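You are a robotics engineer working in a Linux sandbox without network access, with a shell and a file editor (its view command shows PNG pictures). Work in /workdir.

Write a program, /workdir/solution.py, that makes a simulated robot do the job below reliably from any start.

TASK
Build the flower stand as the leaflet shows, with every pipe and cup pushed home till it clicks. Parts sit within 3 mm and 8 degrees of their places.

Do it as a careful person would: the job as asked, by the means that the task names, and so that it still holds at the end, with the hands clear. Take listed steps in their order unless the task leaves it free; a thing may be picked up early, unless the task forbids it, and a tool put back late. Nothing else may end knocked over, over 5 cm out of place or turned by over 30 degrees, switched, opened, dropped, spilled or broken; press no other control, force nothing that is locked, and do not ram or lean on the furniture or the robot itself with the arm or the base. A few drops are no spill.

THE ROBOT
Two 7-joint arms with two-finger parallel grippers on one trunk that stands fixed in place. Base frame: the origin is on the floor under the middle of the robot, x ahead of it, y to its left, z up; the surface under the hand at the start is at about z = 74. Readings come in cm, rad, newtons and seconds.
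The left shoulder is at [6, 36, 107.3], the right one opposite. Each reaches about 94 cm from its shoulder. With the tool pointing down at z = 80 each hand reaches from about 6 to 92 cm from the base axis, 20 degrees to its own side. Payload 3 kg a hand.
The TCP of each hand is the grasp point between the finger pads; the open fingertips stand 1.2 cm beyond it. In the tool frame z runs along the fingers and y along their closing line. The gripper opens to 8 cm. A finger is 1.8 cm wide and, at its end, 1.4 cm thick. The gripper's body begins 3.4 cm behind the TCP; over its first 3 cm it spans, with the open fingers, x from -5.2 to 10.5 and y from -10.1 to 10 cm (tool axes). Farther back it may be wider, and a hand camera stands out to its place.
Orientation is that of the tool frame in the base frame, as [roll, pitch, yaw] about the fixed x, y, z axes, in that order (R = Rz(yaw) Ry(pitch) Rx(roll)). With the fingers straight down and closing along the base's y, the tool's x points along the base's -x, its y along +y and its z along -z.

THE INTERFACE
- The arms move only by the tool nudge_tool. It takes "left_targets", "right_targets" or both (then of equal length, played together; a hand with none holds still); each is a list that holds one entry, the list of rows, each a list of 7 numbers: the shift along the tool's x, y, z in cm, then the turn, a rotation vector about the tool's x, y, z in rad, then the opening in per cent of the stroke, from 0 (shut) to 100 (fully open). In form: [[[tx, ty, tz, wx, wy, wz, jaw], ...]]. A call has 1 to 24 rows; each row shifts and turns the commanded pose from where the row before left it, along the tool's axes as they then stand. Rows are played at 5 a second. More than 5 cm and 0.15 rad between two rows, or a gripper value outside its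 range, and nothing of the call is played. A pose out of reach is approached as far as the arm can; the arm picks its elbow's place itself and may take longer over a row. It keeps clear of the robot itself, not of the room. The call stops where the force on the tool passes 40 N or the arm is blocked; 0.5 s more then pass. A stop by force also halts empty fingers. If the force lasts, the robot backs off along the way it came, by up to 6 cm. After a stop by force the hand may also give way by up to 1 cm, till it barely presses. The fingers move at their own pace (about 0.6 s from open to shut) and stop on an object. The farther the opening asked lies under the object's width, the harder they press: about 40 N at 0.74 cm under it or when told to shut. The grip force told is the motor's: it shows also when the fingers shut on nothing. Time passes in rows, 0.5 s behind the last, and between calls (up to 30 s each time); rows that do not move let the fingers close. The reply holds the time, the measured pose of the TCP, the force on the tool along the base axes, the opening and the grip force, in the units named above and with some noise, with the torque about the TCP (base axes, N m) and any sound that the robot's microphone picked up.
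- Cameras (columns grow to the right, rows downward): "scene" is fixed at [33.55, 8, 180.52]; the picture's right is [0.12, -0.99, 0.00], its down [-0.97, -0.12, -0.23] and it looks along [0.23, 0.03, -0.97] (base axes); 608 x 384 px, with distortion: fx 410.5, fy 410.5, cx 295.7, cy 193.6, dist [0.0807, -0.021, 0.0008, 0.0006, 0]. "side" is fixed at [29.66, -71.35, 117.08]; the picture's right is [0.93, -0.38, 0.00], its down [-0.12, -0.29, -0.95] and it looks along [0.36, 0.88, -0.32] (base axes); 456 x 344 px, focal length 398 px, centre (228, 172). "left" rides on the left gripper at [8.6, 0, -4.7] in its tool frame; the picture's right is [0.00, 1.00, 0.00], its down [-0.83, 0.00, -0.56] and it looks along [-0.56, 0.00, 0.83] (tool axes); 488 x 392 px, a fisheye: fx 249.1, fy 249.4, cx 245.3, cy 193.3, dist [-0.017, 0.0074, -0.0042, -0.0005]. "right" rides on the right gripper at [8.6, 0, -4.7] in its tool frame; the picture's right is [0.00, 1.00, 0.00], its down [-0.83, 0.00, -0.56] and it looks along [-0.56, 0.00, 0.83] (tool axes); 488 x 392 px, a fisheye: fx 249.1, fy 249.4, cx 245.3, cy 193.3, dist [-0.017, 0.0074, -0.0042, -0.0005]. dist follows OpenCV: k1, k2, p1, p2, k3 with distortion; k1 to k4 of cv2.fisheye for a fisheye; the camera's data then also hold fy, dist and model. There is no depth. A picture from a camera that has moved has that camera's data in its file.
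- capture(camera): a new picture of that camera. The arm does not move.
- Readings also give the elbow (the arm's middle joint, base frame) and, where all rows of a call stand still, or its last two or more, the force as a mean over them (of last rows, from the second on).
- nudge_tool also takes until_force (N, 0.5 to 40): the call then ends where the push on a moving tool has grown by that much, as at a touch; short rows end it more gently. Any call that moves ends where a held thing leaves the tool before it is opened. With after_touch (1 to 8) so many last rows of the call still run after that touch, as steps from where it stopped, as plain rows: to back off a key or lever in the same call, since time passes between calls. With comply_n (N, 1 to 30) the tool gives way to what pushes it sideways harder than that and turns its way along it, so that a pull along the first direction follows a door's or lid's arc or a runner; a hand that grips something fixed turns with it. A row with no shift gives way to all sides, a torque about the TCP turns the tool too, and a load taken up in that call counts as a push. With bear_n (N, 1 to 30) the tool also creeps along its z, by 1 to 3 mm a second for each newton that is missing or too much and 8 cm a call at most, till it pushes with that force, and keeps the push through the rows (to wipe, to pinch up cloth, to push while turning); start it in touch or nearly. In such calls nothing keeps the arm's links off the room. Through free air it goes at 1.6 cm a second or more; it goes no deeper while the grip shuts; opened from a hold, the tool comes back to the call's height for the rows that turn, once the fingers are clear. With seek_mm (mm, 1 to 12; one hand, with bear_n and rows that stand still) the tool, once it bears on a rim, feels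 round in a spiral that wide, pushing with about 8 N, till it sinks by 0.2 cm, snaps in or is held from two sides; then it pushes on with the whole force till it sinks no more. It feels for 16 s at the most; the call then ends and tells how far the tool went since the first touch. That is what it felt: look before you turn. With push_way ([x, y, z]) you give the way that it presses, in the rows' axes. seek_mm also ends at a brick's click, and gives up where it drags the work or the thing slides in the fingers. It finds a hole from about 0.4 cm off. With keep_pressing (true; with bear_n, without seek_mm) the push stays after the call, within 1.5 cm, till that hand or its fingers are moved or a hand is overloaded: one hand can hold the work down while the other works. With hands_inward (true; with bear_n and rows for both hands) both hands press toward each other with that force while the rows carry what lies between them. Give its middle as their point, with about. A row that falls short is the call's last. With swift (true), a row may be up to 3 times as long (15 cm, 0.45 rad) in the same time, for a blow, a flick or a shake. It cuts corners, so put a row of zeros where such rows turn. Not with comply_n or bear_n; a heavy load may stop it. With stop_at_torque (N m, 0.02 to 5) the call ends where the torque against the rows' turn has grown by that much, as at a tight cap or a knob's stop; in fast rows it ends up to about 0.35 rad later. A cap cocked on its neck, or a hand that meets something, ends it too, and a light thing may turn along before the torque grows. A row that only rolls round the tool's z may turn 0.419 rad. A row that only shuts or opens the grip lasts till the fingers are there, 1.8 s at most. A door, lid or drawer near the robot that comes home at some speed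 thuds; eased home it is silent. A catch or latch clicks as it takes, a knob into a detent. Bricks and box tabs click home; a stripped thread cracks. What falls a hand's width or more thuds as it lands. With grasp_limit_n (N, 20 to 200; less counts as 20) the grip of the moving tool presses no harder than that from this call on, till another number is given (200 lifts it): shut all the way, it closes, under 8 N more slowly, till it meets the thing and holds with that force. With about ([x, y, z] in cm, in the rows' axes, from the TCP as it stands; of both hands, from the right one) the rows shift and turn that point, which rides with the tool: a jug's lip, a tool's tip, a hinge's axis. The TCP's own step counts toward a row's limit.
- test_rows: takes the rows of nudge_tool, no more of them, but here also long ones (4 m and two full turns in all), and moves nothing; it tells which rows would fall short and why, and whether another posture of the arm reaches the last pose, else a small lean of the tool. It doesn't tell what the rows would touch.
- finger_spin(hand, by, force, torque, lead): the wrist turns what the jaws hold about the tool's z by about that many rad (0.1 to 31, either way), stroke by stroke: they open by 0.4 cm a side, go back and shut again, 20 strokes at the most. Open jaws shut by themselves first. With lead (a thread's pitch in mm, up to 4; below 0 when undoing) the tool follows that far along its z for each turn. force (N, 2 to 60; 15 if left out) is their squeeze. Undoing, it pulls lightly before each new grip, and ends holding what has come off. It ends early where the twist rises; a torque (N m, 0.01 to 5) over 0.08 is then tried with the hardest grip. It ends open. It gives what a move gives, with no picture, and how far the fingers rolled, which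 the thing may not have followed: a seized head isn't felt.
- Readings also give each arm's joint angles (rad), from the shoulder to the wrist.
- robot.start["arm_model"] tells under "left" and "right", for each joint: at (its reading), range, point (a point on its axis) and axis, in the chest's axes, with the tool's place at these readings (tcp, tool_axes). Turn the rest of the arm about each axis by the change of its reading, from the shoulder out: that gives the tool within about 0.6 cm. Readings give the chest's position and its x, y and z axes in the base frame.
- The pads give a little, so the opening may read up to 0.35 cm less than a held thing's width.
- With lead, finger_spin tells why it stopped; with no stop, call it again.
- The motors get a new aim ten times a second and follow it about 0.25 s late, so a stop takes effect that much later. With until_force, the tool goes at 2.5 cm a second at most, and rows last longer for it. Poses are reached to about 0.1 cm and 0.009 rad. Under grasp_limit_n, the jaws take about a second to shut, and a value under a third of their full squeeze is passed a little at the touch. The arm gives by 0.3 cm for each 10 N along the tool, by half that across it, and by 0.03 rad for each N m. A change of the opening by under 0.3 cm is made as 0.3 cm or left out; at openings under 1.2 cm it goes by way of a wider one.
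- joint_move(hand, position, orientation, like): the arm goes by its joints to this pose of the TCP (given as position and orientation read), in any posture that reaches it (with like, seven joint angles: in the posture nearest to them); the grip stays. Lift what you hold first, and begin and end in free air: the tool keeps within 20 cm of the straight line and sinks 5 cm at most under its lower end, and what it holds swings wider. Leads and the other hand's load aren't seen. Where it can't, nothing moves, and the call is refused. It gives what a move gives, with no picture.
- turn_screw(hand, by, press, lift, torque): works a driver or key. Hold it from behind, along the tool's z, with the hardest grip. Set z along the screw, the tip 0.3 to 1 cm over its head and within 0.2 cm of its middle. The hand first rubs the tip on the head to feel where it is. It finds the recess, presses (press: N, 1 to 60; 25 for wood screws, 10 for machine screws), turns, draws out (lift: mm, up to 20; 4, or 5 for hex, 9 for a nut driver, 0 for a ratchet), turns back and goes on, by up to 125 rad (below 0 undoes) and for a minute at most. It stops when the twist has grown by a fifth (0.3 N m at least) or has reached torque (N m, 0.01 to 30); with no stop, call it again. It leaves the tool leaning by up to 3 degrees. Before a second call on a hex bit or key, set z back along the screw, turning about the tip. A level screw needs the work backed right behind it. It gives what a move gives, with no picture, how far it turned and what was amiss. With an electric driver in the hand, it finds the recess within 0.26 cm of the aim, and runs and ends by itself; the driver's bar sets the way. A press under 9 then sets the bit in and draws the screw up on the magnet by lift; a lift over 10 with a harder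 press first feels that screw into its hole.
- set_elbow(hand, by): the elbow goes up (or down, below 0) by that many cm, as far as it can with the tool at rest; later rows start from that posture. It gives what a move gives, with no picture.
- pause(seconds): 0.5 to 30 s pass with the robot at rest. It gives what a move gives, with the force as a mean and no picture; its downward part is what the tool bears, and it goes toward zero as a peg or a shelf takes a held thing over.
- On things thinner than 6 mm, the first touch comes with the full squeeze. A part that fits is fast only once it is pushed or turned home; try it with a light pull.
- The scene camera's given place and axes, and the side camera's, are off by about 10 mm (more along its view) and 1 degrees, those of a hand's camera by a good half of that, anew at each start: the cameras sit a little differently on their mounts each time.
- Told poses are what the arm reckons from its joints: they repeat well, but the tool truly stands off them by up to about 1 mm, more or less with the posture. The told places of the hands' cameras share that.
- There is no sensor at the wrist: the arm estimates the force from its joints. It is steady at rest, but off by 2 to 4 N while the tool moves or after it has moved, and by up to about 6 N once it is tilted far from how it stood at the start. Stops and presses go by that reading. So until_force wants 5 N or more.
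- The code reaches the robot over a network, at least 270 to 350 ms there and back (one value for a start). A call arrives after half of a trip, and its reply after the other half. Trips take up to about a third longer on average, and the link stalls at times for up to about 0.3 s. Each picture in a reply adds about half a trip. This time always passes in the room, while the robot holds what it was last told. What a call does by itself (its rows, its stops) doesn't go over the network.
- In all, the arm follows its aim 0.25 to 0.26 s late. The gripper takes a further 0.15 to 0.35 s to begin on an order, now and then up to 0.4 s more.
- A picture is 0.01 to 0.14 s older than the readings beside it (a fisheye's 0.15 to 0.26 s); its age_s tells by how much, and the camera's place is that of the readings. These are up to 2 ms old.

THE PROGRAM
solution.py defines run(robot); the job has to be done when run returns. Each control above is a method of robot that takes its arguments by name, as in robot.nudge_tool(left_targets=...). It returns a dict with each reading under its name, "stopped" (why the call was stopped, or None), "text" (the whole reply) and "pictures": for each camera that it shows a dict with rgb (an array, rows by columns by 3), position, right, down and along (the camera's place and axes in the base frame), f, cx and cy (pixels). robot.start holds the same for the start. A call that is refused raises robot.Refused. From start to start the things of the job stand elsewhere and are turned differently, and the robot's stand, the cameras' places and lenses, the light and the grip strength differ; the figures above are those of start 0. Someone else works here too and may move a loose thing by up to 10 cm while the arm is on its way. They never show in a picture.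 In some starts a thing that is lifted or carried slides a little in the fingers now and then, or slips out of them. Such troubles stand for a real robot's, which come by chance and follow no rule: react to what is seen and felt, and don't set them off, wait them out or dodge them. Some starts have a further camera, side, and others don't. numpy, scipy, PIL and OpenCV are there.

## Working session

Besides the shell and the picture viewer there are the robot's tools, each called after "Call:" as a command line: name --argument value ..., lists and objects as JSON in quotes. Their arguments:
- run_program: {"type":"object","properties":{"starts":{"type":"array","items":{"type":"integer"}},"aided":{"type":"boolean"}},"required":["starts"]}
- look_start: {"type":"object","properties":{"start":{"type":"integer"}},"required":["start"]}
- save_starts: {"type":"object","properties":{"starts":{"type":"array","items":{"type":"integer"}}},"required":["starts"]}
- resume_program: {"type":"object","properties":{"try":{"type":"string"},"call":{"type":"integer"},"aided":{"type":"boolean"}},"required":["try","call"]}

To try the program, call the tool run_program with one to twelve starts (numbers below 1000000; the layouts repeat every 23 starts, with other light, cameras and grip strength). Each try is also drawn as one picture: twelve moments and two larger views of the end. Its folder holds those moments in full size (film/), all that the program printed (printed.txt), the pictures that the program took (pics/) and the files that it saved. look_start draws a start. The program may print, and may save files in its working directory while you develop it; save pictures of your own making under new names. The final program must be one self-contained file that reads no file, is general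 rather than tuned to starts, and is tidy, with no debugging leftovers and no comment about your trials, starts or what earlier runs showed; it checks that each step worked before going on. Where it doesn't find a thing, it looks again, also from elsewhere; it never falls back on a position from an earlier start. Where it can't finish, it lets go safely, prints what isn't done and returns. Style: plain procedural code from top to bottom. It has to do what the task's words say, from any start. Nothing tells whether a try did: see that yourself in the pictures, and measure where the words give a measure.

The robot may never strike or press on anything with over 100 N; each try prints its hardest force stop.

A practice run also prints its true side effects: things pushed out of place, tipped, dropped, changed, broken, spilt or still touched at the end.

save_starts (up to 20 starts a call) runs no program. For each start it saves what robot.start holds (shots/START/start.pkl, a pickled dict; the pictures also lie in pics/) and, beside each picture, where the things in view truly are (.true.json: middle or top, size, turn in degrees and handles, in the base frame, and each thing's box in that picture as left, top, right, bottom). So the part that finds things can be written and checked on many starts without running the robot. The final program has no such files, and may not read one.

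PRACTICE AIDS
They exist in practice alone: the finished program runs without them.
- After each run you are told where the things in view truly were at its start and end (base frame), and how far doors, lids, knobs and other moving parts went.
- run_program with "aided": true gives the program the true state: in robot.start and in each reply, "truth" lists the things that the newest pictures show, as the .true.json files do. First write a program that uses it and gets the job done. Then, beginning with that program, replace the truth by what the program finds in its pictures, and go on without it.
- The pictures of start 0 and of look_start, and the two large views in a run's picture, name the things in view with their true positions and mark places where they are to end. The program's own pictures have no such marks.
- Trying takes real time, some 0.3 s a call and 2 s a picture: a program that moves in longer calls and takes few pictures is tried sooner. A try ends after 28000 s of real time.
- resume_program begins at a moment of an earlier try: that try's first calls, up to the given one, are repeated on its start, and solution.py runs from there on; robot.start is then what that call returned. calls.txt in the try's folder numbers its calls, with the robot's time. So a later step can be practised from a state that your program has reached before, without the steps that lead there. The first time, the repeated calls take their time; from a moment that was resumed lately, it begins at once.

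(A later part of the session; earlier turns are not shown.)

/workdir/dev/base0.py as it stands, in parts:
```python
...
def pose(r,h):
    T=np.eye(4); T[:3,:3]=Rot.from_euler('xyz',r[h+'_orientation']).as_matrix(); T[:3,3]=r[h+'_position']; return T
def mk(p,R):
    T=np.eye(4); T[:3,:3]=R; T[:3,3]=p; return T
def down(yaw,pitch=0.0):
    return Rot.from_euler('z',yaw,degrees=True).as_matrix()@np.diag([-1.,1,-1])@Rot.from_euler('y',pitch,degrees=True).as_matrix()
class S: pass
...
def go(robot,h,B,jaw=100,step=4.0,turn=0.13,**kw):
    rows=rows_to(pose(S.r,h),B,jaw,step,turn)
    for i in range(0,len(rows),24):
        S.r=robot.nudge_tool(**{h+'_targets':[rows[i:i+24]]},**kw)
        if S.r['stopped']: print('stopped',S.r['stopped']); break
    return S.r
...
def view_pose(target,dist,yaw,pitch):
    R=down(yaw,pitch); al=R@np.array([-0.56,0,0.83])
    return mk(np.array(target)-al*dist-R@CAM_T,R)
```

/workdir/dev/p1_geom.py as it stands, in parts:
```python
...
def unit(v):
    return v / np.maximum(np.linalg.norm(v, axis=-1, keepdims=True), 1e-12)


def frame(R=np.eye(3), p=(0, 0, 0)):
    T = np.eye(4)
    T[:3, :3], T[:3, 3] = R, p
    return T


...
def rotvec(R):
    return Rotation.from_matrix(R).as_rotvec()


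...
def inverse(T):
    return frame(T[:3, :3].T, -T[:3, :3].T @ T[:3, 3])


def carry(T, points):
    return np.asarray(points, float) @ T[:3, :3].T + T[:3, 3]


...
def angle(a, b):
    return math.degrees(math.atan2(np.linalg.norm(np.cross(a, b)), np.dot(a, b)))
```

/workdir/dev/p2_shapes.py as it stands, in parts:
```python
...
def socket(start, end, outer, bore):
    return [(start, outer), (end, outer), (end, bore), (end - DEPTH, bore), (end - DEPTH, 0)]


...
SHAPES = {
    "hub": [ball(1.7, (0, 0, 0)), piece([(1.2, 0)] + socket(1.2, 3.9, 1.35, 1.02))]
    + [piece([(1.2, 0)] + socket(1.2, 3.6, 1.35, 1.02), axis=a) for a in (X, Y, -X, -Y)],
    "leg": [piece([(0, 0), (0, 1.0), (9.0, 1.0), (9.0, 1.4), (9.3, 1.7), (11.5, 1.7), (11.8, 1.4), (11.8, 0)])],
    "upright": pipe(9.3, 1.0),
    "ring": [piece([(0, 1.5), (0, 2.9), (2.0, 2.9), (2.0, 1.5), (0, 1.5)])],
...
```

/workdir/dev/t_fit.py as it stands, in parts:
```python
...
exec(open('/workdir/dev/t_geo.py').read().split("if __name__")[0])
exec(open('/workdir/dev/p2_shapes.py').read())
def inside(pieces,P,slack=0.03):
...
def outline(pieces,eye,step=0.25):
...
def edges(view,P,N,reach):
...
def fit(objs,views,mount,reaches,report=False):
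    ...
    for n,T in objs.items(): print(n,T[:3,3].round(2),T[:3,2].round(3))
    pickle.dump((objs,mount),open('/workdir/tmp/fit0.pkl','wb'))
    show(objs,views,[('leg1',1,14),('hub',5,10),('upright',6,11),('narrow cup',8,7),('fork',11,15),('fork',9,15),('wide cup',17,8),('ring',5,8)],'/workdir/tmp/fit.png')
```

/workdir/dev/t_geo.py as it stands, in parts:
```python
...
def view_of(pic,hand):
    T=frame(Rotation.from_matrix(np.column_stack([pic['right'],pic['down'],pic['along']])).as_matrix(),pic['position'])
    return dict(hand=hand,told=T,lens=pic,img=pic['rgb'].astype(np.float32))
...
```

View /workdir/tmp/fing.png

```text
The path /workdir/tmp/fing.png does not exist. Please provide a valid path.
```

```bash
cd /workdir; sed -i '1s/.*/from t_fit import */' dev/t_fing.py; python3 dev/t_fing.py
```

```text
settle [ 8.654  0.013 -4.78 ] [-0.5603 -0.0009  0.8283] [2.0e-04 1.0e+00 1.3e-03] 7.99 0.21
settle [ 8.644e+00  3.000e-03 -4.790e+00] [-0.5598 -0.0011  0.8286] [3.0e-04 1.0e+00 1.5e-03] 7.99 0.23
settle [ 8.644e+00  3.000e-03 -4.790e+00] [-0.5597 -0.0011  0.8287] [3.0e-04 1.0e+00 1.6e-03] 7.99 0.228
jaw [ 8.633e+00 -2.000e-03 -4.752e+00] [-5.614e-01 -1.000e-04  8.276e-01] [3.e-04 1.e+00 3.e-04] 0.0 0.205
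jaw [ 8.633e+00 -2.000e-03 -4.752e+00] [-5.614e-01 -1.000e-04  8.276e-01] [3.e-04 1.e+00 3.e-04] 1.99 0.23
jaw [ 8.633e+00 -2.000e-03 -4.752e+00] [-5.614e-01 -1.000e-04  8.276e-01] [3.e-04 1.e+00 4.e-04] 4.01 0.221
hand [ 8.57  -0.128 -4.697] [-5.626e-01 -6.000e-04  8.267e-01] [8.0e-04 1.0e+00 1.3e-03] 7.99 0.18
hand [ 8.576 -0.128 -4.705] [-5.625e-01 -4.000e-04  8.268e-01] [8.0e-04 1.0e+00 1.1e-03] 7.99 0.208
hand [ 8.581 -0.128 -4.713] [-5.626e-01 -5.000e-04  8.267e-01] [9.0e-04 1.0e+00 1.2e-03] 7.99 0.187
hand [ 8.576 -0.128 -4.705] [-5.626e-01 -5.000e-04  8.267e-01] [8.0e-04 1.0e+00 1.2e-03] 7.99 0.202
hand [ 8.581 -0.128 -4.713] [-5.625e-01 -5.000e-04  8.268e-01] [9.0e-04 1.0e+00 1.2e-03] 7.99 0.195
((-0.010111386098401454, 0.2380096682122712), 1.0215833567866572) ((0.07741489843971294, 0.006361000515312298), 1.0149774345115379) 3.5077274
```

View /workdir/tmp/fing.png

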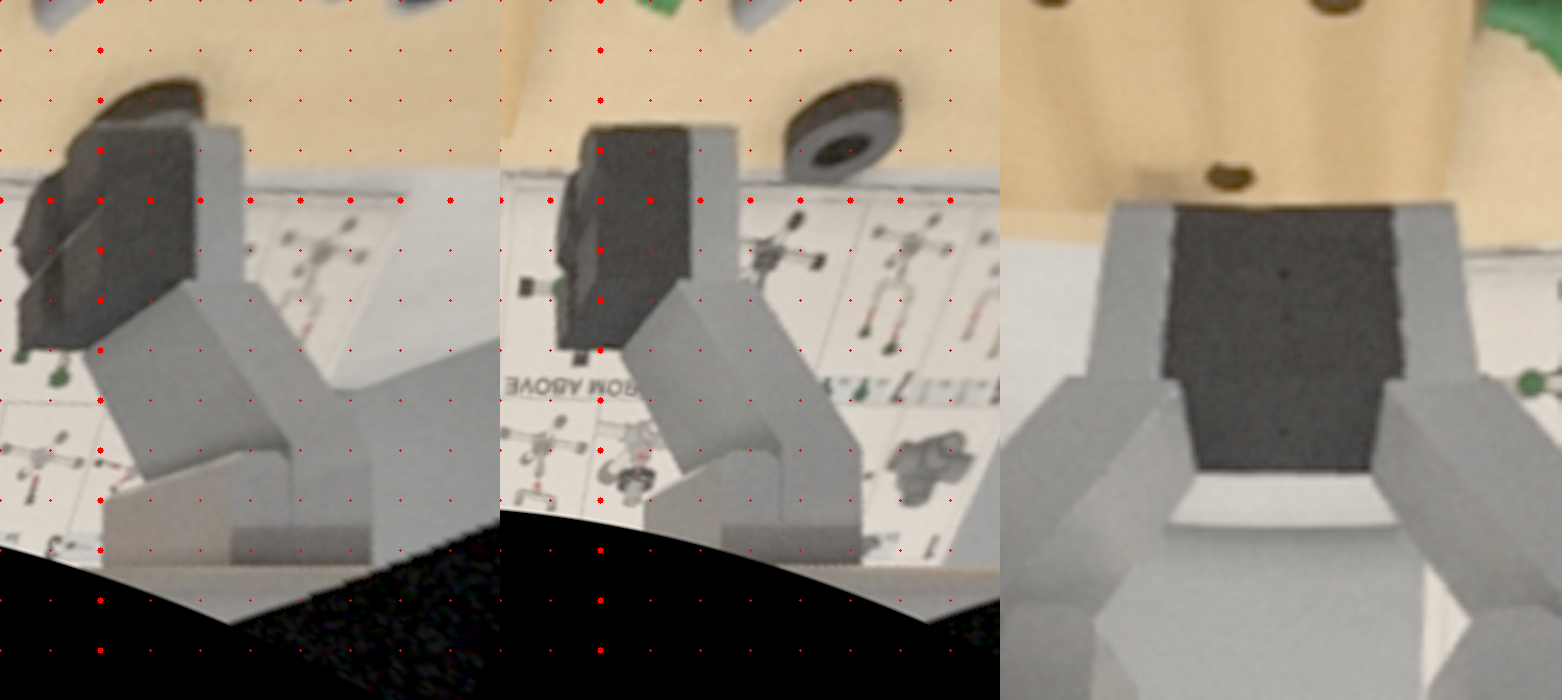

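```bash
cd /workdir; cat > dev/t_c.py <<'E'
from t_fit import *
np.set_printoptions(suppress=True,linewidth=200)
def tool(r,h): return frame(Rotation.from_euler('xyz',r[h+'_orientation']).as_matrix(),r[h+'_position'])
log=pickle.load(open('/workdir/runs/004_start0/log.pkl','rb'))
for l in log[::2]:
    v=view_of(l[3]['pictures'][l[1]],l[1]); C=inverse(tool(l[2],l[1]))@v['told']
    print(l[1],C[:3,3].round(2),C[:3,2].round(3),C[:3,0].round(3))
for s in range(8):
    d=pickle.load(open(f'/workdir/shots/{s}/start.pkl','rb'))
    print(s,[ (inverse(tool(d,h))@view_of(d['pictures'][h],h)['told'])[:3,3].round(2) for h in('left','right')],d['pictures']['left']['cx'],d['pictures']['right']['cx'],d['pictures']['right']['dist'])
W=[]
for s in range(1,13):
    d=pickle.load(open(f'/workdir/shots/{s}/start.pkl','rb')); W.append(cv2.resize(d['pictures']['right']['rgb'],(366,294),interpolation=cv2.INTER_AREA))
cv2.imwrite('/workdir/tmp/m2.png',np.vstack([np.hstack(W[i:i+4]) for i in (0,4,8)])[...,::-1])
E
python3 dev/t_c.py
```

```text
left [ 8.66 -0.07 -4.82] [-0.561  0.002  0.828] [ 0.002  1.    -0.002]
left [ 8.65 -0.04 -4.81] [-0.559  0.003  0.829] [ 0.001  1.    -0.003]
left [ 8.62 -0.   -4.59] [-0.559 -0.001  0.829] [-0.     1.     0.001]
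left [ 8.68 -0.07 -4.72] [-0.56  -0.002  0.828] [-0.     1.     0.002]
right [ 8.61  0.04 -4.78] [-0.561 -0.001  0.828] [-0.004  1.    -0.001]
right [ 8.61  0.1  -4.69] [-0.562 -0.002  0.827] [-0.003  1.     0.   ]
right [ 8.6   0.07 -4.78] [-0.56  -0.002  0.828] [-0.005  1.    -0.001]
right [ 8.64  0.1  -4.78] [-0.561 -0.002  0.828] [-0.003  1.     0.   ]
right [ 8.6   0.07 -4.73] [-0.561  0.002  0.828] [-0.002  1.    -0.003]
right [ 8.59  0.03 -4.73] [-0.562  0.001  0.827] [ 0.002  1.    -0.001]
right [ 8.62  0.05 -4.81] [-0.561 -0.001  0.828] [-0.003  1.    -0.001]
0 [array([ 8.68, -0.07, -4.73]), array([ 8.65,  0.  , -4.78])] 245.3 245.3 [-0.017   0.0074 -0.0042 -0.0005]
1 [array([ 8.58, -0.11, -4.69]), array([ 8.61, -0.07, -4.74])] 245.3 245.3 [-0.017   0.0074 -0.0042 -0.0005]
2 [array([ 8.69,  0.11, -4.7 ]), array([ 8.62,  0.06, -4.77])] 245.3 245.3 [-0.017   0.0074 -0.0042 -0.0005]
3 [array([ 8.47,  0.02, -4.71]), array([ 8.51, -0.02, -4.78])] 245.3 245.3 [-0.017   0.0074 -0.0042 -0.0005]
4 [array([ 8.52,  0.09, -4.72]), array([ 8.53,  0.01, -4.77])] 245.3 245.3 [-0.017   0.0074 -0.0042 -0.0005]
5 [array([ 8.63, -0.08, -4.71]), array([ 8.62, -0.04, -4.75])] 245.3 245.3 [-0.017   0.0074 -0.0042 -0.0005]
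6 [array([ 8.66, -0.07, -4.72]), array([ 8.63,  0.  , -4.77])] 245.3 245.3 [-0.017   0.0074 -0.0042 -0.0005]
7 [array([ 8.53, -0.05, -4.72]), array([ 8.59, -0.05, -4.72])] 245.3 245.3 [-0.017   0.0074 -0.0042 -0.0005]
```

View /workdir/tmp/m2.png

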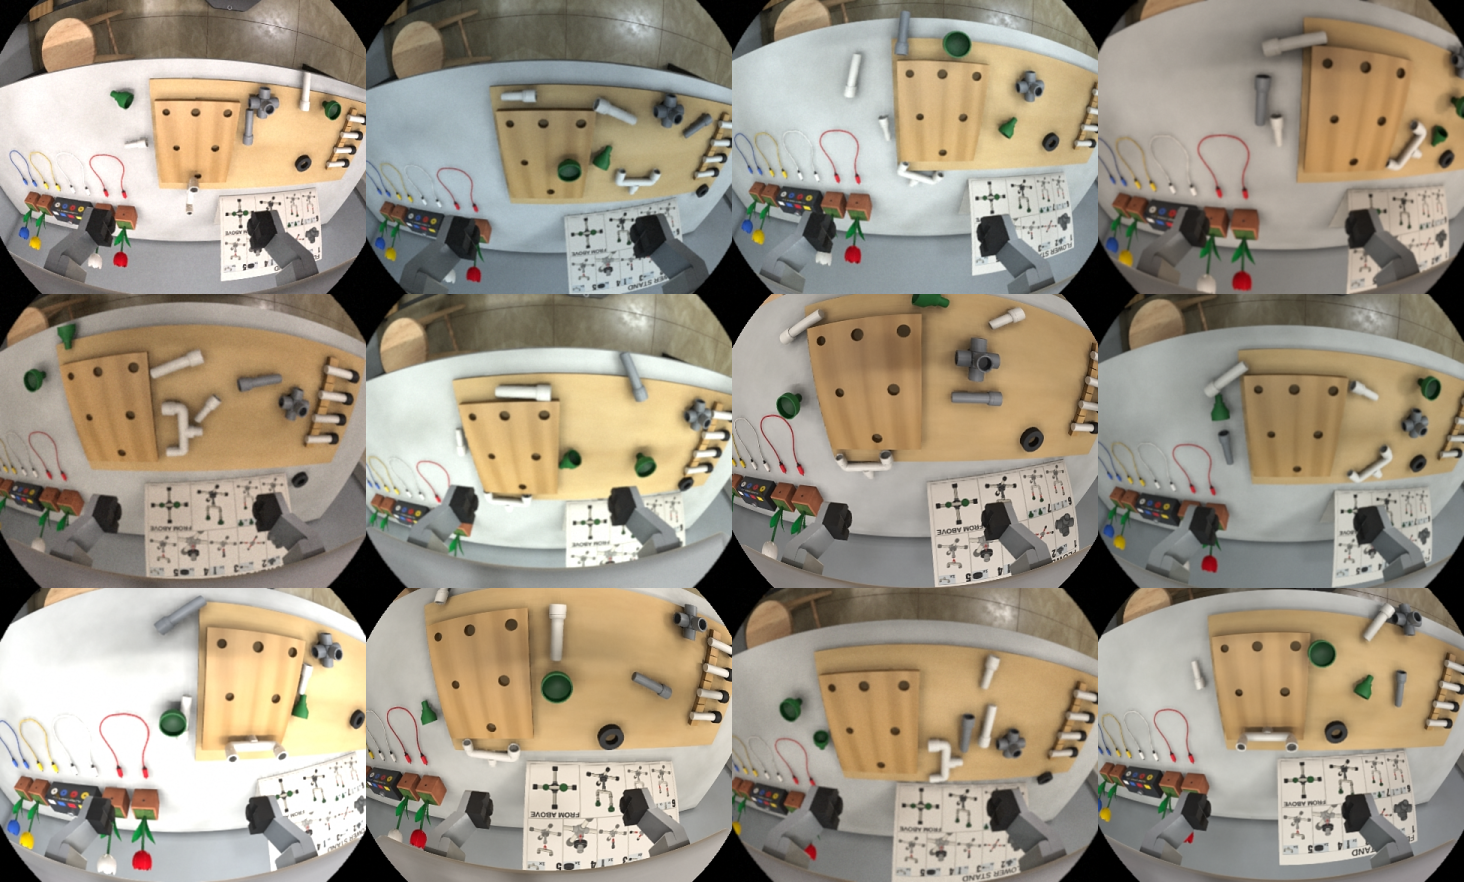

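```bash
cd /workdir; cat > dev/t_ba.py <<'E'
from t_fit import *
from scipy.optimize import least_squares
np.set_printoptions(suppress=True,linewidth=200)
def tool(r,h): return frame(Rotation.from_euler('xyz',r[h+'_orientation']).as_matrix(),r[h+'_position'])
al=unit(np.array([-0.561,0,0.828])); NOM=frame(np.column_stack([Y,np.cross(al,Y),al]),[8.6,0,-4.72])
log=pickle.load(open('/workdir/runs/004_start0/log.pkl','rb'))
import copy
exec(open('/workdir/dev/p2_shapes.py').read())
objs0,mount0=pickle.load(open('/workdir/tmp/fit0.pkl','rb'))
del objs0['fork'],objs0['leg3']
def cost(objs,views):
    out=[]
    for v in views:
        eye=v['T'][:3,3]; e=[]
        for nm,T in objs.items():
            if np.linalg.norm(T[:3,3]-eye)>32 or angle(T[:3,3]-eye,v['T'][:3,2])>45: continue
            P,N,I=outline(SHAPES[nm.rstrip('0123')],carry(inverse(T),eye)); P=carry(T,P); N=N@T[:3,:3].T
            d,px,st=edges(v,P,N,4); e+=list(np.abs(d/px)[st>10])
        out.append(np.median(e) if e else 0)
    return np.round(out,2),np.mean(out)
for mode in 'ABCD':
    views=[view_of(l[3]['pictures'][l[1]],l[1]) for l in log][7:]
    for v,l in zip(views,log[7:]):
        B=tool(l[2],l[1])@NOM
        if mode=='B': v['told']=B
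        if mode=='C': v['told']=frame(v['told'][:3,:3],B[:3,3])
        if mode=='D': v['told']=frame(B[:3,:3],v['told'][:3,3])
    objs,mount=copy.deepcopy(objs0),copy.deepcopy(mount0)
    fit(objs,views,mount,[6,6,5,5,4,4,3,3,2,2,2])
    print(mode,cost(objs,views),mount['right'][:3,3].round(2),np.degrees(rotvec(mount['right'][:3,:3])).round(2),objs['hub'][:3,3].round(2),objs['ring'][:3,3].round(2))
E
python3 dev/t_ba.py
```

```text
A (array([0.33, 0.53, 0.5 , 0.45, 0.69, 0.4 , 0.  , 0.33, 0.9 , 0.51, 0.26, 0.5 , 1.11, 0.59]), np.float64(0.5072428898602084)) [ 0.58 -0.2   2.37] [ 0.39 -0.43 -0.09] [65.32 13.93 75.25] [79.03 12.15 73.42]
B (array([0.4 , 0.52, 0.62, 0.47, 0.42, 0.4 , 0.  , 0.33, 0.99, 0.88, 0.37, 0.46, 1.22, 0.51]), np.float64(0.5413490669369432)) [0.18 0.38 1.44] [ 0.29 -0.47 -0.09] [65.59 13.5  76.34] [79.37 11.79 74.47]
C (array([0.35, 0.56, 0.56, 0.57, 0.61, 0.41, 0.  , 0.31, 0.95, 0.58, 0.35, 0.46, 1.54, 0.54]), np.float64(0.5566326546083603)) [ 0.51 -0.06  2.18] [ 0.34 -0.41 -0.13] [65.43 13.88 75.46] [79.11 12.08 73.66]
D (array([0.37, 0.52, 0.47, 0.45, 0.47, 0.43, 0.  , 0.43, 0.88, 0.64, 0.3 , 0.48, 0.86, 0.5 ]), np.float64(0.4855632926670036)) [0.17 0.35 1.46] [ 0.33 -0.48 -0.07] [65.53 13.47 76.33] [79.31 11.77 74.44]
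```

```bash
cd /workdir
cat dev/base0.py > dev/exp_common.py; cat >> dev/exp_common.py <<'E'
LOG=[]
def shot(robot,h,tag):
    r=robot.capture(camera=h); LOG.append((tag,h,S.r,r)); return r
def tr(robot,name,h=None):
    r=robot.capture(camera=h) if h else S.r
    return [(t['centre'],t.get('yaw'),t.get('tilt')) for t in r['truth'] if name in t['name']]
def extra(r):
    return [l for l in r['text'].split('\n') if not l.startswith(('time','left_','right_','chest')) and 'allow a turn' not in l]
S.jaw={'left':100,'right':100}
def mv(robot,h,B,**kw):
    r=go(robot,h,B,S.jaw[h],**kw)
    if extra(r): print('   ',extra(r))
    return r
def jm(robot,h,B,like=None):
    kw={'like':like} if like else {}
    t=S.r['time']
    S.r=robot.joint_move(hand=h,position=list(map(float,B[:3,3])),orientation=list(map(float,Rot.from_matrix(B[:3,:3]).as_euler('xyz'))),**kw)
    print('jm',h,round(S.r['time']-t,1),S.r[h+'_joint angles'],extra(S.r))
def jaw(robot,h,j,**kw):
    S.jaw[h]=j; S.r=robot.nudge_tool(**{h+'_targets':[[[0,0,0,0,0,0,j]]*2]},**kw); print('jaw',h,j,S.r[h+'_gripper_width'],S.r[h+'_grip_force'],S.r[h+'_ft_force'],extra(S.r))
def rel(robot,h,d,n=1,**kw):
    A=pose(S.r,h); v=A[:3,:3].T@np.array(d,float)/n
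    S.r=robot.nudge_tool(**{h+'_targets':[[[*map(float,v),0,0,0,S.jaw[h]]]*n]},**kw); r=S.r
    print(' rel',h,np.round(d,2),r[h+'_position'],'F',r[h+'_ft_force'],'M',r[h+'_ft_torque'],r[h+'_gripper_width'],r['stopped'] or '',extra(r) or '')
    return r
def sh(B,d):
    B=B.copy(); B[:3,3]+=d; return B
def Rz(a): return Rot.from_euler('z',a,degrees=True).as_matrix()
E
cat dev/exp_common.py > solution.py; cat >> solution.py <<'E'
def legs(robot):
    hub=np.array([65.7,13.4,76.6]); u=Rz(75)@[1,0,0]
    G=mk(hub-2.8*u+[0,0,.4],down(75,-20))
    jm(robot,'right',sh(G,[0,0,10])); jaw(robot,'right',55); mv(robot,'right',G); jaw(robot,'right',0); print(tr(robot,'hub','right'))
    L=mk([60.2,41.0,76.95],down(90,30))
    jm(robot,'left',sh(L,[0,0,10])); jaw(robot,'left',65); shot(robot,'left','leg'); mv(robot,'left',L); jaw(robot,'left',0); shot(robot,'left','leg')
    mv(robot,'left',sh(L,[0,0,6])); r=shot(robot,'left','leg'); print([t for t in r['truth'] if 'leg' in t['name']])
    I=mk(hub+u*(3.6+10.3)+[0,0,.35],down(75,30))
    mv(robot,'left',sh(I,u*1+[0,0,5])); mv(robot,'left',sh(I,u*.6)); r=shot(robot,'left','pre'); print([t for t in r['truth'] if 'leg' in t['name'] or 'hub' in t['name']]); shot(robot,'right','pre')
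    A=pose(S.r,'left'); v=A[:3,:3].T@(-u*12)
    print(robot.test_rows(left_targets=[[[*map(float,v),0,0,0,0]]])['text'])
    for i in range(22):
        r=rel(robot,'left',-u*.2); print('      right',r['right_position'],r['right_ft_force'])
        if np.linalg.norm(r['left_ft_force'])>33 or r['stopped']: break
    r=shot(robot,'left','in'); print([t for t in r['truth'] if 'leg' in t['name'] or 'hub' in t['name']])
    rel(robot,'left',u*1.0,3); rel(robot,'left',u*1.0,3)
    jaw(robot,'left',65); rel(robot,'left',[0,0,8],3);r=shot(robot,'left','in'); print([t for t in r['truth'] if 'leg' in t['name'] or 'hub' in t['name']])
def upright(robot):
    hub=np.array([65.7,13.4,76.6]); az=151; a=Rz(az)@[1,0,0]; c=np.array([67.7,4.2,76.1])
    jm(robot,'left',mk([45,45,104],down(0)))
    G=mk(c+a*1.0+[0,0,.45],down(az,40))
    jm(robot,'right',sh(G,[0,0,10])); jaw(robot,'right',50); shot(robot,'right','up'); mv(robot,'right',G); jaw(robot,'right',0); shot(robot,'right','up')
    mv(robot,'right',sh(G,[0,0,14])); r=shot(robot,'right','up'); print([t for t in r['truth'] if 'upright' in t['name']])
    P=mk(c,Rz(az)@Rot.from_euler('y',87,degrees=True).as_matrix()); rel_=np.linalg.inv(P)@G
    I=mk([65.7,13.4,80.5+4.65],Rz(200))@rel_
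    jm(robot,'right',sh(I,[0,0,6])); mv(robot,'right',sh(I,[0,0,.6])); r=shot(robot,'right','pre')
    U=[t for t in r['truth'] if 'upright' in t['name']][0]; print(U)
    jm(robot,'left',view_pose([65.7,13.4,81],19,-60,-25)); shot(robot,'left','pre')
    rel(robot,'right',[65.7-U['centre'][0],13.4-U['centre'][1],0]); shot(robot,'left','pre'); shot(robot,'right','pre')
    for i in range(24):
        r=rel(robot,'right',[0,0,-.2])
        if np.linalg.norm(r['right_ft_force'])>33 or r['stopped']: break
    r=shot(robot,'left','in'); print([t for t in r['truth'] if 'upright' in t['name'] or 'hub' in t['name']]); shot(robot,'right','in')
    rel(robot,'right',[0,0,1],3); rel(robot,'right',[0,0,2],3);r=shot(robot,'left','in'); print([t for t in r['truth'] if 'upright' in t['name'] or 'hub' in t['name']])
def run(robot):
    S.r=robot.start
    try:
        (legs if abs(S.r['left_position'][0]-48.47)<.1 else upright)(robot)
    finally:
        pickle.dump(LOG,open('log.pkl','wb'))
E
```

```text
(no output)
```

Call:
run_program --starts '[0,23]' --aided true

```text
start 0: the program ran to its end; ended at 47 s after 43 calls; force stops 0; side effects: stand hub is still touched; picture: runs/006_start0/film.png
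truly, at the start (base frame, cm): five-way pipe hub middle [65.7, 13.4, 77.7], turned -105.0 degrees; iron ring weight middle [79.3, 11.6, 75.9], turned -102.0 degrees; stand leg middle [54.0, 36.6, 76.6], turned 0.0 degrees; stand leg middle [60.2, 36.6, 76.6], turned 0.0 degrees; stand leg middle [66.4, 36.6, 76.6], turned 0.0 degrees; stand leg middle [72.6, 36.6, 76.6], turned 0.0 degrees; grey upright pipe middle [67.7, 4.2, 76.1], turned 49.0 degrees; pipe fork middle [81.8, -17.9, 78.9], turned -168.0 degrees; long thick riser middle [57.4, 5.4, 76.1], turned -22.0 degrees; short thin riser middle [50.1, -4.0, 75.9], turned -127.0 degrees; wide flower cup middle [55.0, 18.6, 77.5], turned 46.0 degrees; narrow flower cup middle [67.6, -4.0, 76.4], turned 174.0 degrees; notched wooden rest middle [63.3, 33.2, 75.6], turned -90.0 degrees; drilled wooden block middle [66.0, -17.0, 75.7], turned -90.0 degrees; pipe work board middle [66.0, 10.0, 74.4], turned -90.0 degrees
truly, at the end (base frame, cm): five-way pipe hub middle [65.7, 13.4, 77.7], turned -104.0 degrees; iron ring weight middle [79.3, 11.6, 75.9], turned -102.0 degrees; stand leg middle [54.0, 36.6, 76.6], turned 0.0 degrees; stand leg middle [68.1, 22.7, 76.3], turned -36.0 degrees; stand leg middle [66.4, 36.6, 76.6], turned 0.0 degrees; stand leg middle [72.6, 36.6, 76.6], turned 0.0 degrees; grey upright pipe middle [67.7, 4.2, 76.1], turned 49.0 degrees; pipe fork middle [81.8, -18.0, 78.9], turned -168.0 degrees; long thick riser middle [57.4, 5.4, 76.1], turned -22.0 degrees; short thin riser middle [50.1, -4.0, 75.9], turned -127.0 degrees; wide flower cup middle [55.0, 18.6, 77.5], turned 46.0 degrees; narrow flower cup middle [67.6, -4.1, 76.4], turned 174.0 degrees; pipe work board middle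 [66.0, 10.0, 74.4], turned -90.0 degrees; notched wooden rest middle [63.3, 33.2, 75.6], turned -90.0 degrees; drilled wooden block middle [66.0, -17.0, 75.7], turned -90.0 degrees; flower stand leaflet middle [95.5, 13.7, 87.3], turned -93.0 degrees
-0.09, 0.09, -0.17] 3.24  
      right [64.99, 9.93, 77.07] [-5.8, -20.7, 5.2]
 rel left [-0.05 -0.19 -0.  ] [69.06, 26.08, 77.2] F [8.5, 24.2, -0.2] M [0.05, -0.03, -0.2] 3.24  
      right [65.02, 9.84, 77.05] [-6.8, -22.4, 5.3]
 rel left [-0.05 -0.19 -0.  ] [69.1, 25.99, 77.2] F [8.0, 26.5, 0.1] M [-0.03, -0.06, -0.31] 3.24  
      right [65.02, 9.76, 77.06] [-9.1, -25.1, 7.1]
 rel left [-0.05 -0.19 -0.  ] [69.06, 25.94, 77.21] F [10.8, 28.9, 0.7] M [0.04, 0.08, -0.35] 3.24  
      right [65.03, 9.71, 77.08] [-9.3, -25.6, 6.6]
 rel left [-0.05 -0.19 -0.  ] [69.05, 25.9, 77.21] F [11.6, 29.8, 0.3] M [0.02, 0.02, -0.26] 3.24  
      right [65.04, 9.67, 77.08] [-9.4, -26.5, 6.9]
 rel left [-0.05 -0.19 -0.  ] [69.04, 25.78, 77.26] F [11.1, 32.2, 0.5] M [0.0, 0.03, -0.32] 3.24  
      right [65.07, 9.53, 77.08] [-11.1, -29.1, 6.6]
[{'name': 'five-way pipe hub', 'centre': [65.8, 12.3, 77.7], 'size': [7.2, 7.2, 5.6], 'yaw': -104.0, 'tilt': 1, 'foot_top_z': [74.9, 80.6]}, {'name': 'stand leg', 'centre': [54.0, 36.6, 76.6], 'size': [3.4, 3.4, 11.8], 'yaw': 0.0, 'tilt': 90, 'foot_top_z': [74.6, 78.6]}, {'name': 'stand leg', 'centre': [67.9, 21.5, 76.4], 'size': [3.4, 3.4, 11.8], 'yaw': -34.0, 'tilt': 86, 'foot_top_z': [73.9, 78.8]}, {'name': 'stand leg', 'centre': [66.4, 36.6, 76.6], 'size': [3.4, 3.4, 11.8], 'yaw': 0.0, 'tilt': 90, 'foot_top_z': [74.6, 78.6]}, {'name': 'stand leg', 'centre': [72.6, 36.6, 76.6], 'size': [3.4, 3.4, 11.8], 'yaw': 0.0, 'tilt': 90, 'foot_top_z': [74.6, 78.6]}]
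 rel left [0.26 0.97 0.  ] [69.09, 26.04, 77.13] F [7.9, 21.9, 0.3] M [-0.11, -0.04, -0.18] 3.24  
 rel left [0.26 0.97 0.  ] [69.2, 26.42, 77.15] F [4.6, 12.0, 0.4] M [-0.28, -0.11, -0.26] 3.24  
jaw left 65 5.26 0.1 [1.1, 1.2, -1.8] []
 rel left [0 0 8] [68.91, 25.7, 84.88] F [0.9, 2.2, -2.3] M [-0.3, 0.08, -0.15] 5.26  
[{'name': 'five-way pipe hub', 'centre': [65.7, 13.4, 77.7], 'size': [7.2, 7.2, 5.6], 'yaw': -104.0, 'tilt': 0, 'foot_top_z': [74.9, 80.6]}, {'name': 'stand leg', 'centre': [54.0, 36.6, 76.6], 'size': [3.4, 3.4, 11.8], 'yaw': 0.0, 'tilt': 90, 'foot_top_z': [74.6, 78.6]}, {'name': 'stand leg', 'centre': [68.1, 22.7, 76.3], 'size': [3.4, 3.4, 11.8], 'yaw': -36.0, 'tilt': 86, 'foot_top_z': [73.9, 78.7]}, {'name': 'stand leg', 'centre': [66.4, 36.6, 76.6], 'size': [3.4, 3.4, 11.8], 'yaw': 0.0, 'tilt': 90, 'foot_top_z': [74.6, 78.6]}, {'name': 'stand leg', 'centre': [72.6, 36.6, 76.6], 'size': [3.4, 3.4, 11.8], 'yaw': 0.0, 'tilt': 90, 'foot_top_z': [74.6, 78.6]}]

start 23: the program crashed; ended at 13 s after 10 calls; force stops 0; side effects: stand upright is still touched; picture: runs/006_start23/film.png
truly, at the start (base frame, cm): five-way pipe hub middle [65.7, 13.4, 77.7], turned -105.0 degrees; iron ring weight middle [79.3, 11.6, 75.9], turned -102.0 degrees; stand leg middle [54.0, 36.6, 76.6], turned 0.0 degrees; stand leg middle [60.2, 36.6, 76.6], turned 0.0 degrees; stand leg middle [66.4, 36.6, 76.6], turned 0.0 degrees; stand leg middle [72.6, 36.6, 76.6], turned 0.0 degrees; grey upright pipe middle [67.7, 4.2, 76.1], turned 49.0 degrees; pipe fork middle [81.8, -18.0, 78.9], turned -168.0 degrees; long thick riser middle [57.4, 5.4, 76.1], turned -22.0 degrees; short thin riser middle [50.1, -4.0, 75.9], turned -127.0 degrees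; wide flower cup middle [55.0, 18.6, 77.5], turned 46.0 degrees; narrow flower cup middle [67.6, -4.1, 76.4], turned 174.0 degrees; drilled wooden block middle [66.0, -17.0, 75.7], turned -90.0 degrees; notched wooden rest middle [63.3, 33.2, 75.6], turned -90.0 degrees; pipe work board middle [66.0, 10.0, 74.4], turned -90.0 degrees
truly, at the end (base frame, cm): five-way pipe hub middle [63.6, 14.0, 77.7], turned -109.0 degrees; iron ring weight middle [79.3, 11.6, 75.9], turned -102.0 degrees; stand leg middle [54.0, 36.6, 76.6], turned 0.0 degrees; stand leg middle [60.2, 36.6, 76.6], turned 0.0 degrees; stand leg middle [66.4, 36.6, 76.6], turned 0.0 degrees; stand leg middle [72.6, 36.6, 76.6], turned 0.0 degrees; grey upright pipe middle [67.6, 4.3, 89.8], turned 41.0 degrees; pipe fork middle [81.8, -18.0, 78.9], turned -168.0 degrees; long thick riser middle [57.4, 5.4, 76.1], turned -22.0 degrees; short thin riser middle [50.1, -4.0, 75.9], turned -127.0 degrees; wide flower cup middle [55.0, 18.6, 77.5], turned 46.0 degrees; narrow flower cup middle [67.6, -4.1, 76.4], turned 174.0 degrees; pipe work board middle [66.0, 10.0, 74.4], turned -90.0 degrees; drilled wooden block middle [66.0, -17.0, 75.7], turned -90.0 degrees; flower stand leaflet middle [95.5, 13.7, 87.3], turned -93.0 degrees; notched wooden rest middle [63.3, 33.2, 75.6], turned -90.0 degrees
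jm left 1.5 [-0.304, -0.417, 0.073, 2.587, 0.038, 0.969, -0.258] []
jm right 3.2 [0.555, 0.763, 0.173, 1.567, -1.105, 0.871, -1.192] []
jaw right 50 4.0 0.0 [0.7, -0.3, 0.6] []
jaw right 0 1.89 33.0 [2.0, 0.5, 1.0] []
[{'name': 'grey upright pipe', 'centre': [67.6, 4.2, 89.8], 'size': [2.7, 2.7, 9.3], 'yaw': 41.0, 'tilt': 86, 'foot_top_z': [87.8, 91.7]}]
Traceback (most recent call last):
  File "solution.py", line 96, in run
    (legs if abs(S.r['left_position'][0]-48.47)<.1 else upright)(robot)
    ~~~~~~~~~~~~~~~~~~~~~~~~~~~~~~~~~~~~~~~~~~~~~~~~~~~~~~~~~~~~^^^^^^^
  File "solution.py", line 84, in upright
    jm(robot,'right',sh(I,[0,0,6])); mv(robot,'right',sh(I,[0,0,.6])); r=shot(robot,'right','pre')
    ~~^^^^^^^^^^^^^^^^^^^^^^^^^^^^^
  File "solution.py", line 47, in jm
    S.r=robot.joint_move(hand=h,position=list(map(float,B[:3,3])),orientation=list(map(float,Rot.from_matrix(B[:3,:3]).as_euler('xyz'))),**kw)
        ~~~~~~~~~~~~~~~~^^^^^^^^^^^^^^^^^^^^^^^^^^^^^^^^^^^^^^^^^^^^^^^^^^^^^^^^^^^^^^^^^^^^^^^^^^^^^^^^^^^^^^^^^^^^^^^^^^^^^^^^^^^^^^^^^^^^^^
Refused: it found no way there; nothing moved
```

```bash
cd /workdir; for d in $(ls -d runs/* | tail -2); do echo $d; stat -c '%y %n' $d/solution.py $d/printed.txt | cut -c12-19,36-; cat $d/printed.txt | sed "s/'name': //g; s/'size': \[[^]]*\], //g; s/, 'foot_top_z': \[[^]]*\]//g; s/, /,/g" | cut -c1-420; done
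```

```text
runs/006_start0
08:23:31 runs/006_start0/solution.py
08:26:02 runs/006_start0/printed.txt
jm right 2.2 [0.101,0.894,0.656,1.56,-0.447,0.59,-0.473] []
jaw right 55 4.39 0.1 [-1.1,-2.0,0.8] []
jaw right 0 2.66 40.0 [0.4,-0.9,0.8] []
[([65.7,13.4,77.7],-104.0,0)]
jm left 2.5 [-0.037,0.382,-0.183,2.122,0.752,0.925,0.806] []
jaw left 65 5.21 0.0 [0.8,2.6,-1.3] []
jaw left 0 3.26 40.0 [1.8,1.9,-1.5] []
[{'stand leg','centre': [54.0,36.6,76.6],'yaw': 0.0,'tilt': 90},{'stand leg','centre': [60.3,36.6,82.5],'yaw': 2.0,'tilt': 90},{'stand leg','centre': [66.4,36.6,76.6],'yaw': 0.0,'tilt': 90},{'stand leg','centre': [72.6,36.6,76.6],'yaw': 0.0,'tilt': 90}]
[{'five-way pipe hub','centre': [65.7,13.4,77.7],'yaw': -105.0,'tilt': 0},{'stand leg','centre': [54.0,36.6,76.6],'yaw': 0.0,'tilt': 90},{'stand leg','centre': [68.3,23.2,76.4],'yaw': -29.0,'tilt': 87},{'stand leg','centre': [66.4,36.6,76.6],'yaw': 0.0,'tilt': 90},{'stand leg','centre': [72.6,36.6,76.6],'yaw': 0.0,'tilt': 90}]
every row is in reach
 rel left [-0.05 -0.19 -0.  ] [69.4,27.34,77.13] F [0.4,3.1,3.4] M [-0.26,0.03,-0.04] 3.24  
      right [65.02,10.65,77.03] [0.9,-0.6,1.5]
 rel left [-0.05 -0.19 -0.  ] [69.37,27.1,77.12] F [1.2,2.8,2.3] M [-0.19,0.06,-0.08] 3.24  
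      right [65.01,10.65,77.03] [0.5,-1.0,1.8]
 rel left [-0.05 -0.19 -0.  ] [69.36,26.92,77.12] F [1.0,3.0,2.6] M [-0.22,0.15,-0.09] 3.24  
      right [65.01,10.65,77.03] [0.8,-0.6,1.6]
 rel left [-0.05 -0.19 -0.  ] [69.28,26.86,77.12] F [2.1,4.9,1.8] M [-0.32,0.14,-0.1] 3.24  
      right [65.01,10.61,77.03] [-0.5,-1.9,1.4]
 rel left [-0.05 -0.19 -0.  ] [69.26,26.81,77.12] F [3.0,7.4,1.7] M [-0.33,0.15,-0.1] 3.24  
      right [64.99,10.56,77.02] [-1.0,-3.8,1.7]
 rel left [-0.05 -0.19 -0.  ] [69.23,26.7,77.12] F [3.9,9.0,1.7] M [-0.31,0.14,-0.11] 3.24  
      right [64.99,10.47,77.06] [-2.0,-6.0,2.5]
 rel left [-0.05 -0.19 -0.  ] [69.23,26.63,77.12] F [3.6,10.6,1.0] M [-0.25,0.1,-0.13] 3.24  
      right [64.99,10.38,77.05] [-2.5,-7.5,2.9]
 rel left [-0.05 -0.19 -0.  ] [69.18,26.56,77.12] F [3.8,12.4,1.1] M [-0.21,0.04,-0.02] 3.24  
      right [64.97,10.33,77.04] [-3.6,-9.6,3.0]
 rel left [-0.05 -0.19 -0.  ] [69.19,26.51,77.12] F [4.1,14.3,0.9] M [-0.2,0.06,-0.05] 3.24  
      right [64.97,10.28,77.04] [-4.2,-11.2,3.6]
 rel left [-0.05 -0.19 -0.  ] [69.21,26.45,77.13] F [4.0,15.5,0.1] M [-0.24,0.04,-0.09] 3.24  
      right [64.99,10.2,77.05] [-4.6,-12.5,4.3]
 rel left [-0.05 -0.19 -0.  ] [69.16,26.37,77.13] F [5.1,17.8,0.8] M [-0.11,0.01,-0.08] 3.24  
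      right [65.01,10.1,77.04] [-4.9,-15.2,4.8]
 rel left [-0.05 -0.19 -0.  ] [69.16,26.32,77.13] F [5.4,18.9,0.7] M [-0.11,0.01,-0.09] 3.24  
      right [65.01,10.06,77.04] [-5.1,-16.3,5.1]
 rel left [-0.05 -0.19 -0.  ] [69.13,26.25,77.16] F [6.8,21.7,-0.3] M [-0.17,0.03,-0.15] 3.24  
      right [65.0,9.98,77.09] [-5.4,-19.0,5.2]
 rel left [-0.05 -0.19 -0.  ] [69.08,26.16,77.16] F [8.5,22.9,-0.5] M [-0.09,0.09,-0.17] 3.24  
      right [64.99,9.93,77.07] [-5.8,-20.7,5.2]
 rel left [-0.05 -0.19 -0.  ] [69.06,26.08,77.2] F [8.5,24.2,-0.2] M [0.05,-0.03,-0.2] 3.24  
      right [65.02,9.84,77.05] [-6.8,-22.4,5.3]
 rel left [-0.05 -0.19 -0.  ] [69.1,25.99,77.2] F [8.0,26.5,0.1] M [-0.03,-0.06,-0.31] 3.24  
      right [65.02,9.76,77.06] [-9.1,-25.1,7.1]
 rel left [-0.05 -0.19 -0.  ] [69.06,25.94,77.21] F [10.8,28.9,0.7] M [0.04,0.08,-0.35] 3.24  
      right [65.03,9.71,77.08] [-9.3,-25.6,6.6]
 rel left [-0.05 -0.19 -0.  ] [69.05,25.9,77.21] F [11.6,29.8,0.3] M [0.02,0.02,-0.26] 3.24  
      right [65.04,9.67,77.08] [-9.4,-26.5,6.9]
 rel left [-0.05 -0.19 -0.  ] [69.04,25.78,77.26] F [11.1,32.2,0.5] M [0.0,0.03,-0.32] 3.24  
      right [65.07,9.53,77.08] [-11.1,-29.1,6.6]
[{'five-way pipe hub','centre': [65.8,12.3,77.7],'yaw': -104.0,'tilt': 1},{'stand leg','centre': [54.0,36.6,76.6],'yaw': 0.0,'tilt': 90},{'stand leg','centre': [67.9,21.5,76.4],'yaw': -34.0,'tilt': 86},{'stand leg','centre': [66.4,36.6,76.6],'yaw': 0.0,'tilt': 90},{'stand leg','centre': [72.6,36.6,76.6],'yaw': 0.0,'tilt': 90}]
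 rel left [0.26 0.97 0.  ] [69.09,26.04,77.13] F [7.9,21.9,0.3] M [-0.11,-0.04,-0.18] 3.24  
 rel left [0.26 0.97 0.  ] [69.2,26.42,77.15] F [4.6,12.0,0.4] M [-0.28,-0.11,-0.26] 3.24  
jaw left 65 5.26 0.1 [1.1,1.2,-1.8] []
 rel left [0 0 8] [68.91,25.7,84.88] F [0.9,2.2,-2.3] M [-0.3,0.08,-0.15] 5.26  
[{'five-way pipe hub','centre': [65.7,13.4,77.7],'yaw': -104.0,'tilt': 0},{'stand leg','centre': [54.0,36.6,76.6],'yaw': 0.0,'tilt': 90},{'stand leg','centre': [68.1,22.7,76.3],'yaw': -36.0,'tilt': 86},{'stand leg','centre': [66.4,36.6,76.6],'yaw': 0.0,'tilt': 90},{'stand leg','centre': [72.6,36.6,76.6],'yaw': 0.0,'tilt': 90}]
runs/006_start23
08:23:31 runs/006_start23/solution.py
08:23:50 runs/006_start23/printed.txt
jm left 1.5 [-0.304,-0.417,0.073,2.587,0.038,0.969,-0.258] []
jm right 3.2 [0.555,0.763,0.173,1.567,-1.105,0.871,-1.192] []
jaw right 50 4.0 0.0 [0.7,-0.3,0.6] []
jaw right 0 1.89 33.0 [2.0,0.5,1.0] []
[{'grey upright pipe','centre': [67.6,4.2,89.8],'yaw': 41.0,'tilt': 86}]
Traceback (most recent call last):
  File "solution.py",line 96,in run
    (legs if abs(S.r['left_position'][0]-48.47)<.1 else upright)(robot)
    ~~~~~~~~~~~~~~~~~~~~~~~~~~~~~~~~~~~~~~~~~~~~~~~~~~~~~~~~~~~~^^^^^^^
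  File "solution.py",line 84,in upright
    jm(robot,'right',sh(I,[0,0,6])); mv(robot,'right',sh(I,[0,0,.6])); r=shot(robot,'right','pre')
    ~~^^^^^^^^^^^^^^^^^^^^^^^^^^^^^
  File "solution.py",line 47,in jm
    S.r=robot.joint_move(hand=h,position=list(map(float,B[:3,3])),orientation=list(map(float,Rot.from_matrix(B[:3,:3]).as_euler('xyz'))),**kw)
        ~~~~~~~~~~~~~~~~^^^^^^^^^^^^^^^^^^^^^^^^^^^^^^^^^^^^^^^^^^^^^^^^^^^^^^^^^^^^^^^^^^^^^^^^^^^^^^^^^^^^^^^^^^^^^^^^^^^^^^^^^^^^^^^^^^^^^^
Refused: it found no way there; nothing moved
```

```bash
cd /workdir
cat > dev/mont.py <<'E'
import sys,glob,cv2,numpy as np
# usage: mont.py out cols scale run idx...   (idx = position in the sorted list of the run's own pictures)
out,cols,scale,run=sys.argv[1],int(sys.argv[2]),float(sys.argv[3]),sys.argv[4]
L=[f for f in sorted(glob.glob(run+'/pics/*.png'),key=lambda f:int(f.split('/')[-1].split('_')[0])) if '/000_' not in f]
idx=[int(a) for a in sys.argv[5:]] or range(len(L)); W=[]
for i in idx:
    im=cv2.resize(cv2.imread(L[i]),(int(488*scale),int(392*scale)),interpolation=cv2.INTER_CUBIC if scale>1 else cv2.INTER_AREA)
    cv2.putText(im,'%d %s'%(i,L[i].split('/')[-1][:-4]),(3,14),0,.45,(0,255,255),1); W.append(im)
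while len(W)%cols: W.append(W[0]*0)
cv2.imwrite(out,np.vstack([np.hstack(W[i:i+cols]) for i in range(0,len(W),cols)])); print(len(L))
E
python3 dev/mont.py tmp/m.png 3 1 runs/006_start0 0 2 3 4 5 6
```

```text
8
```

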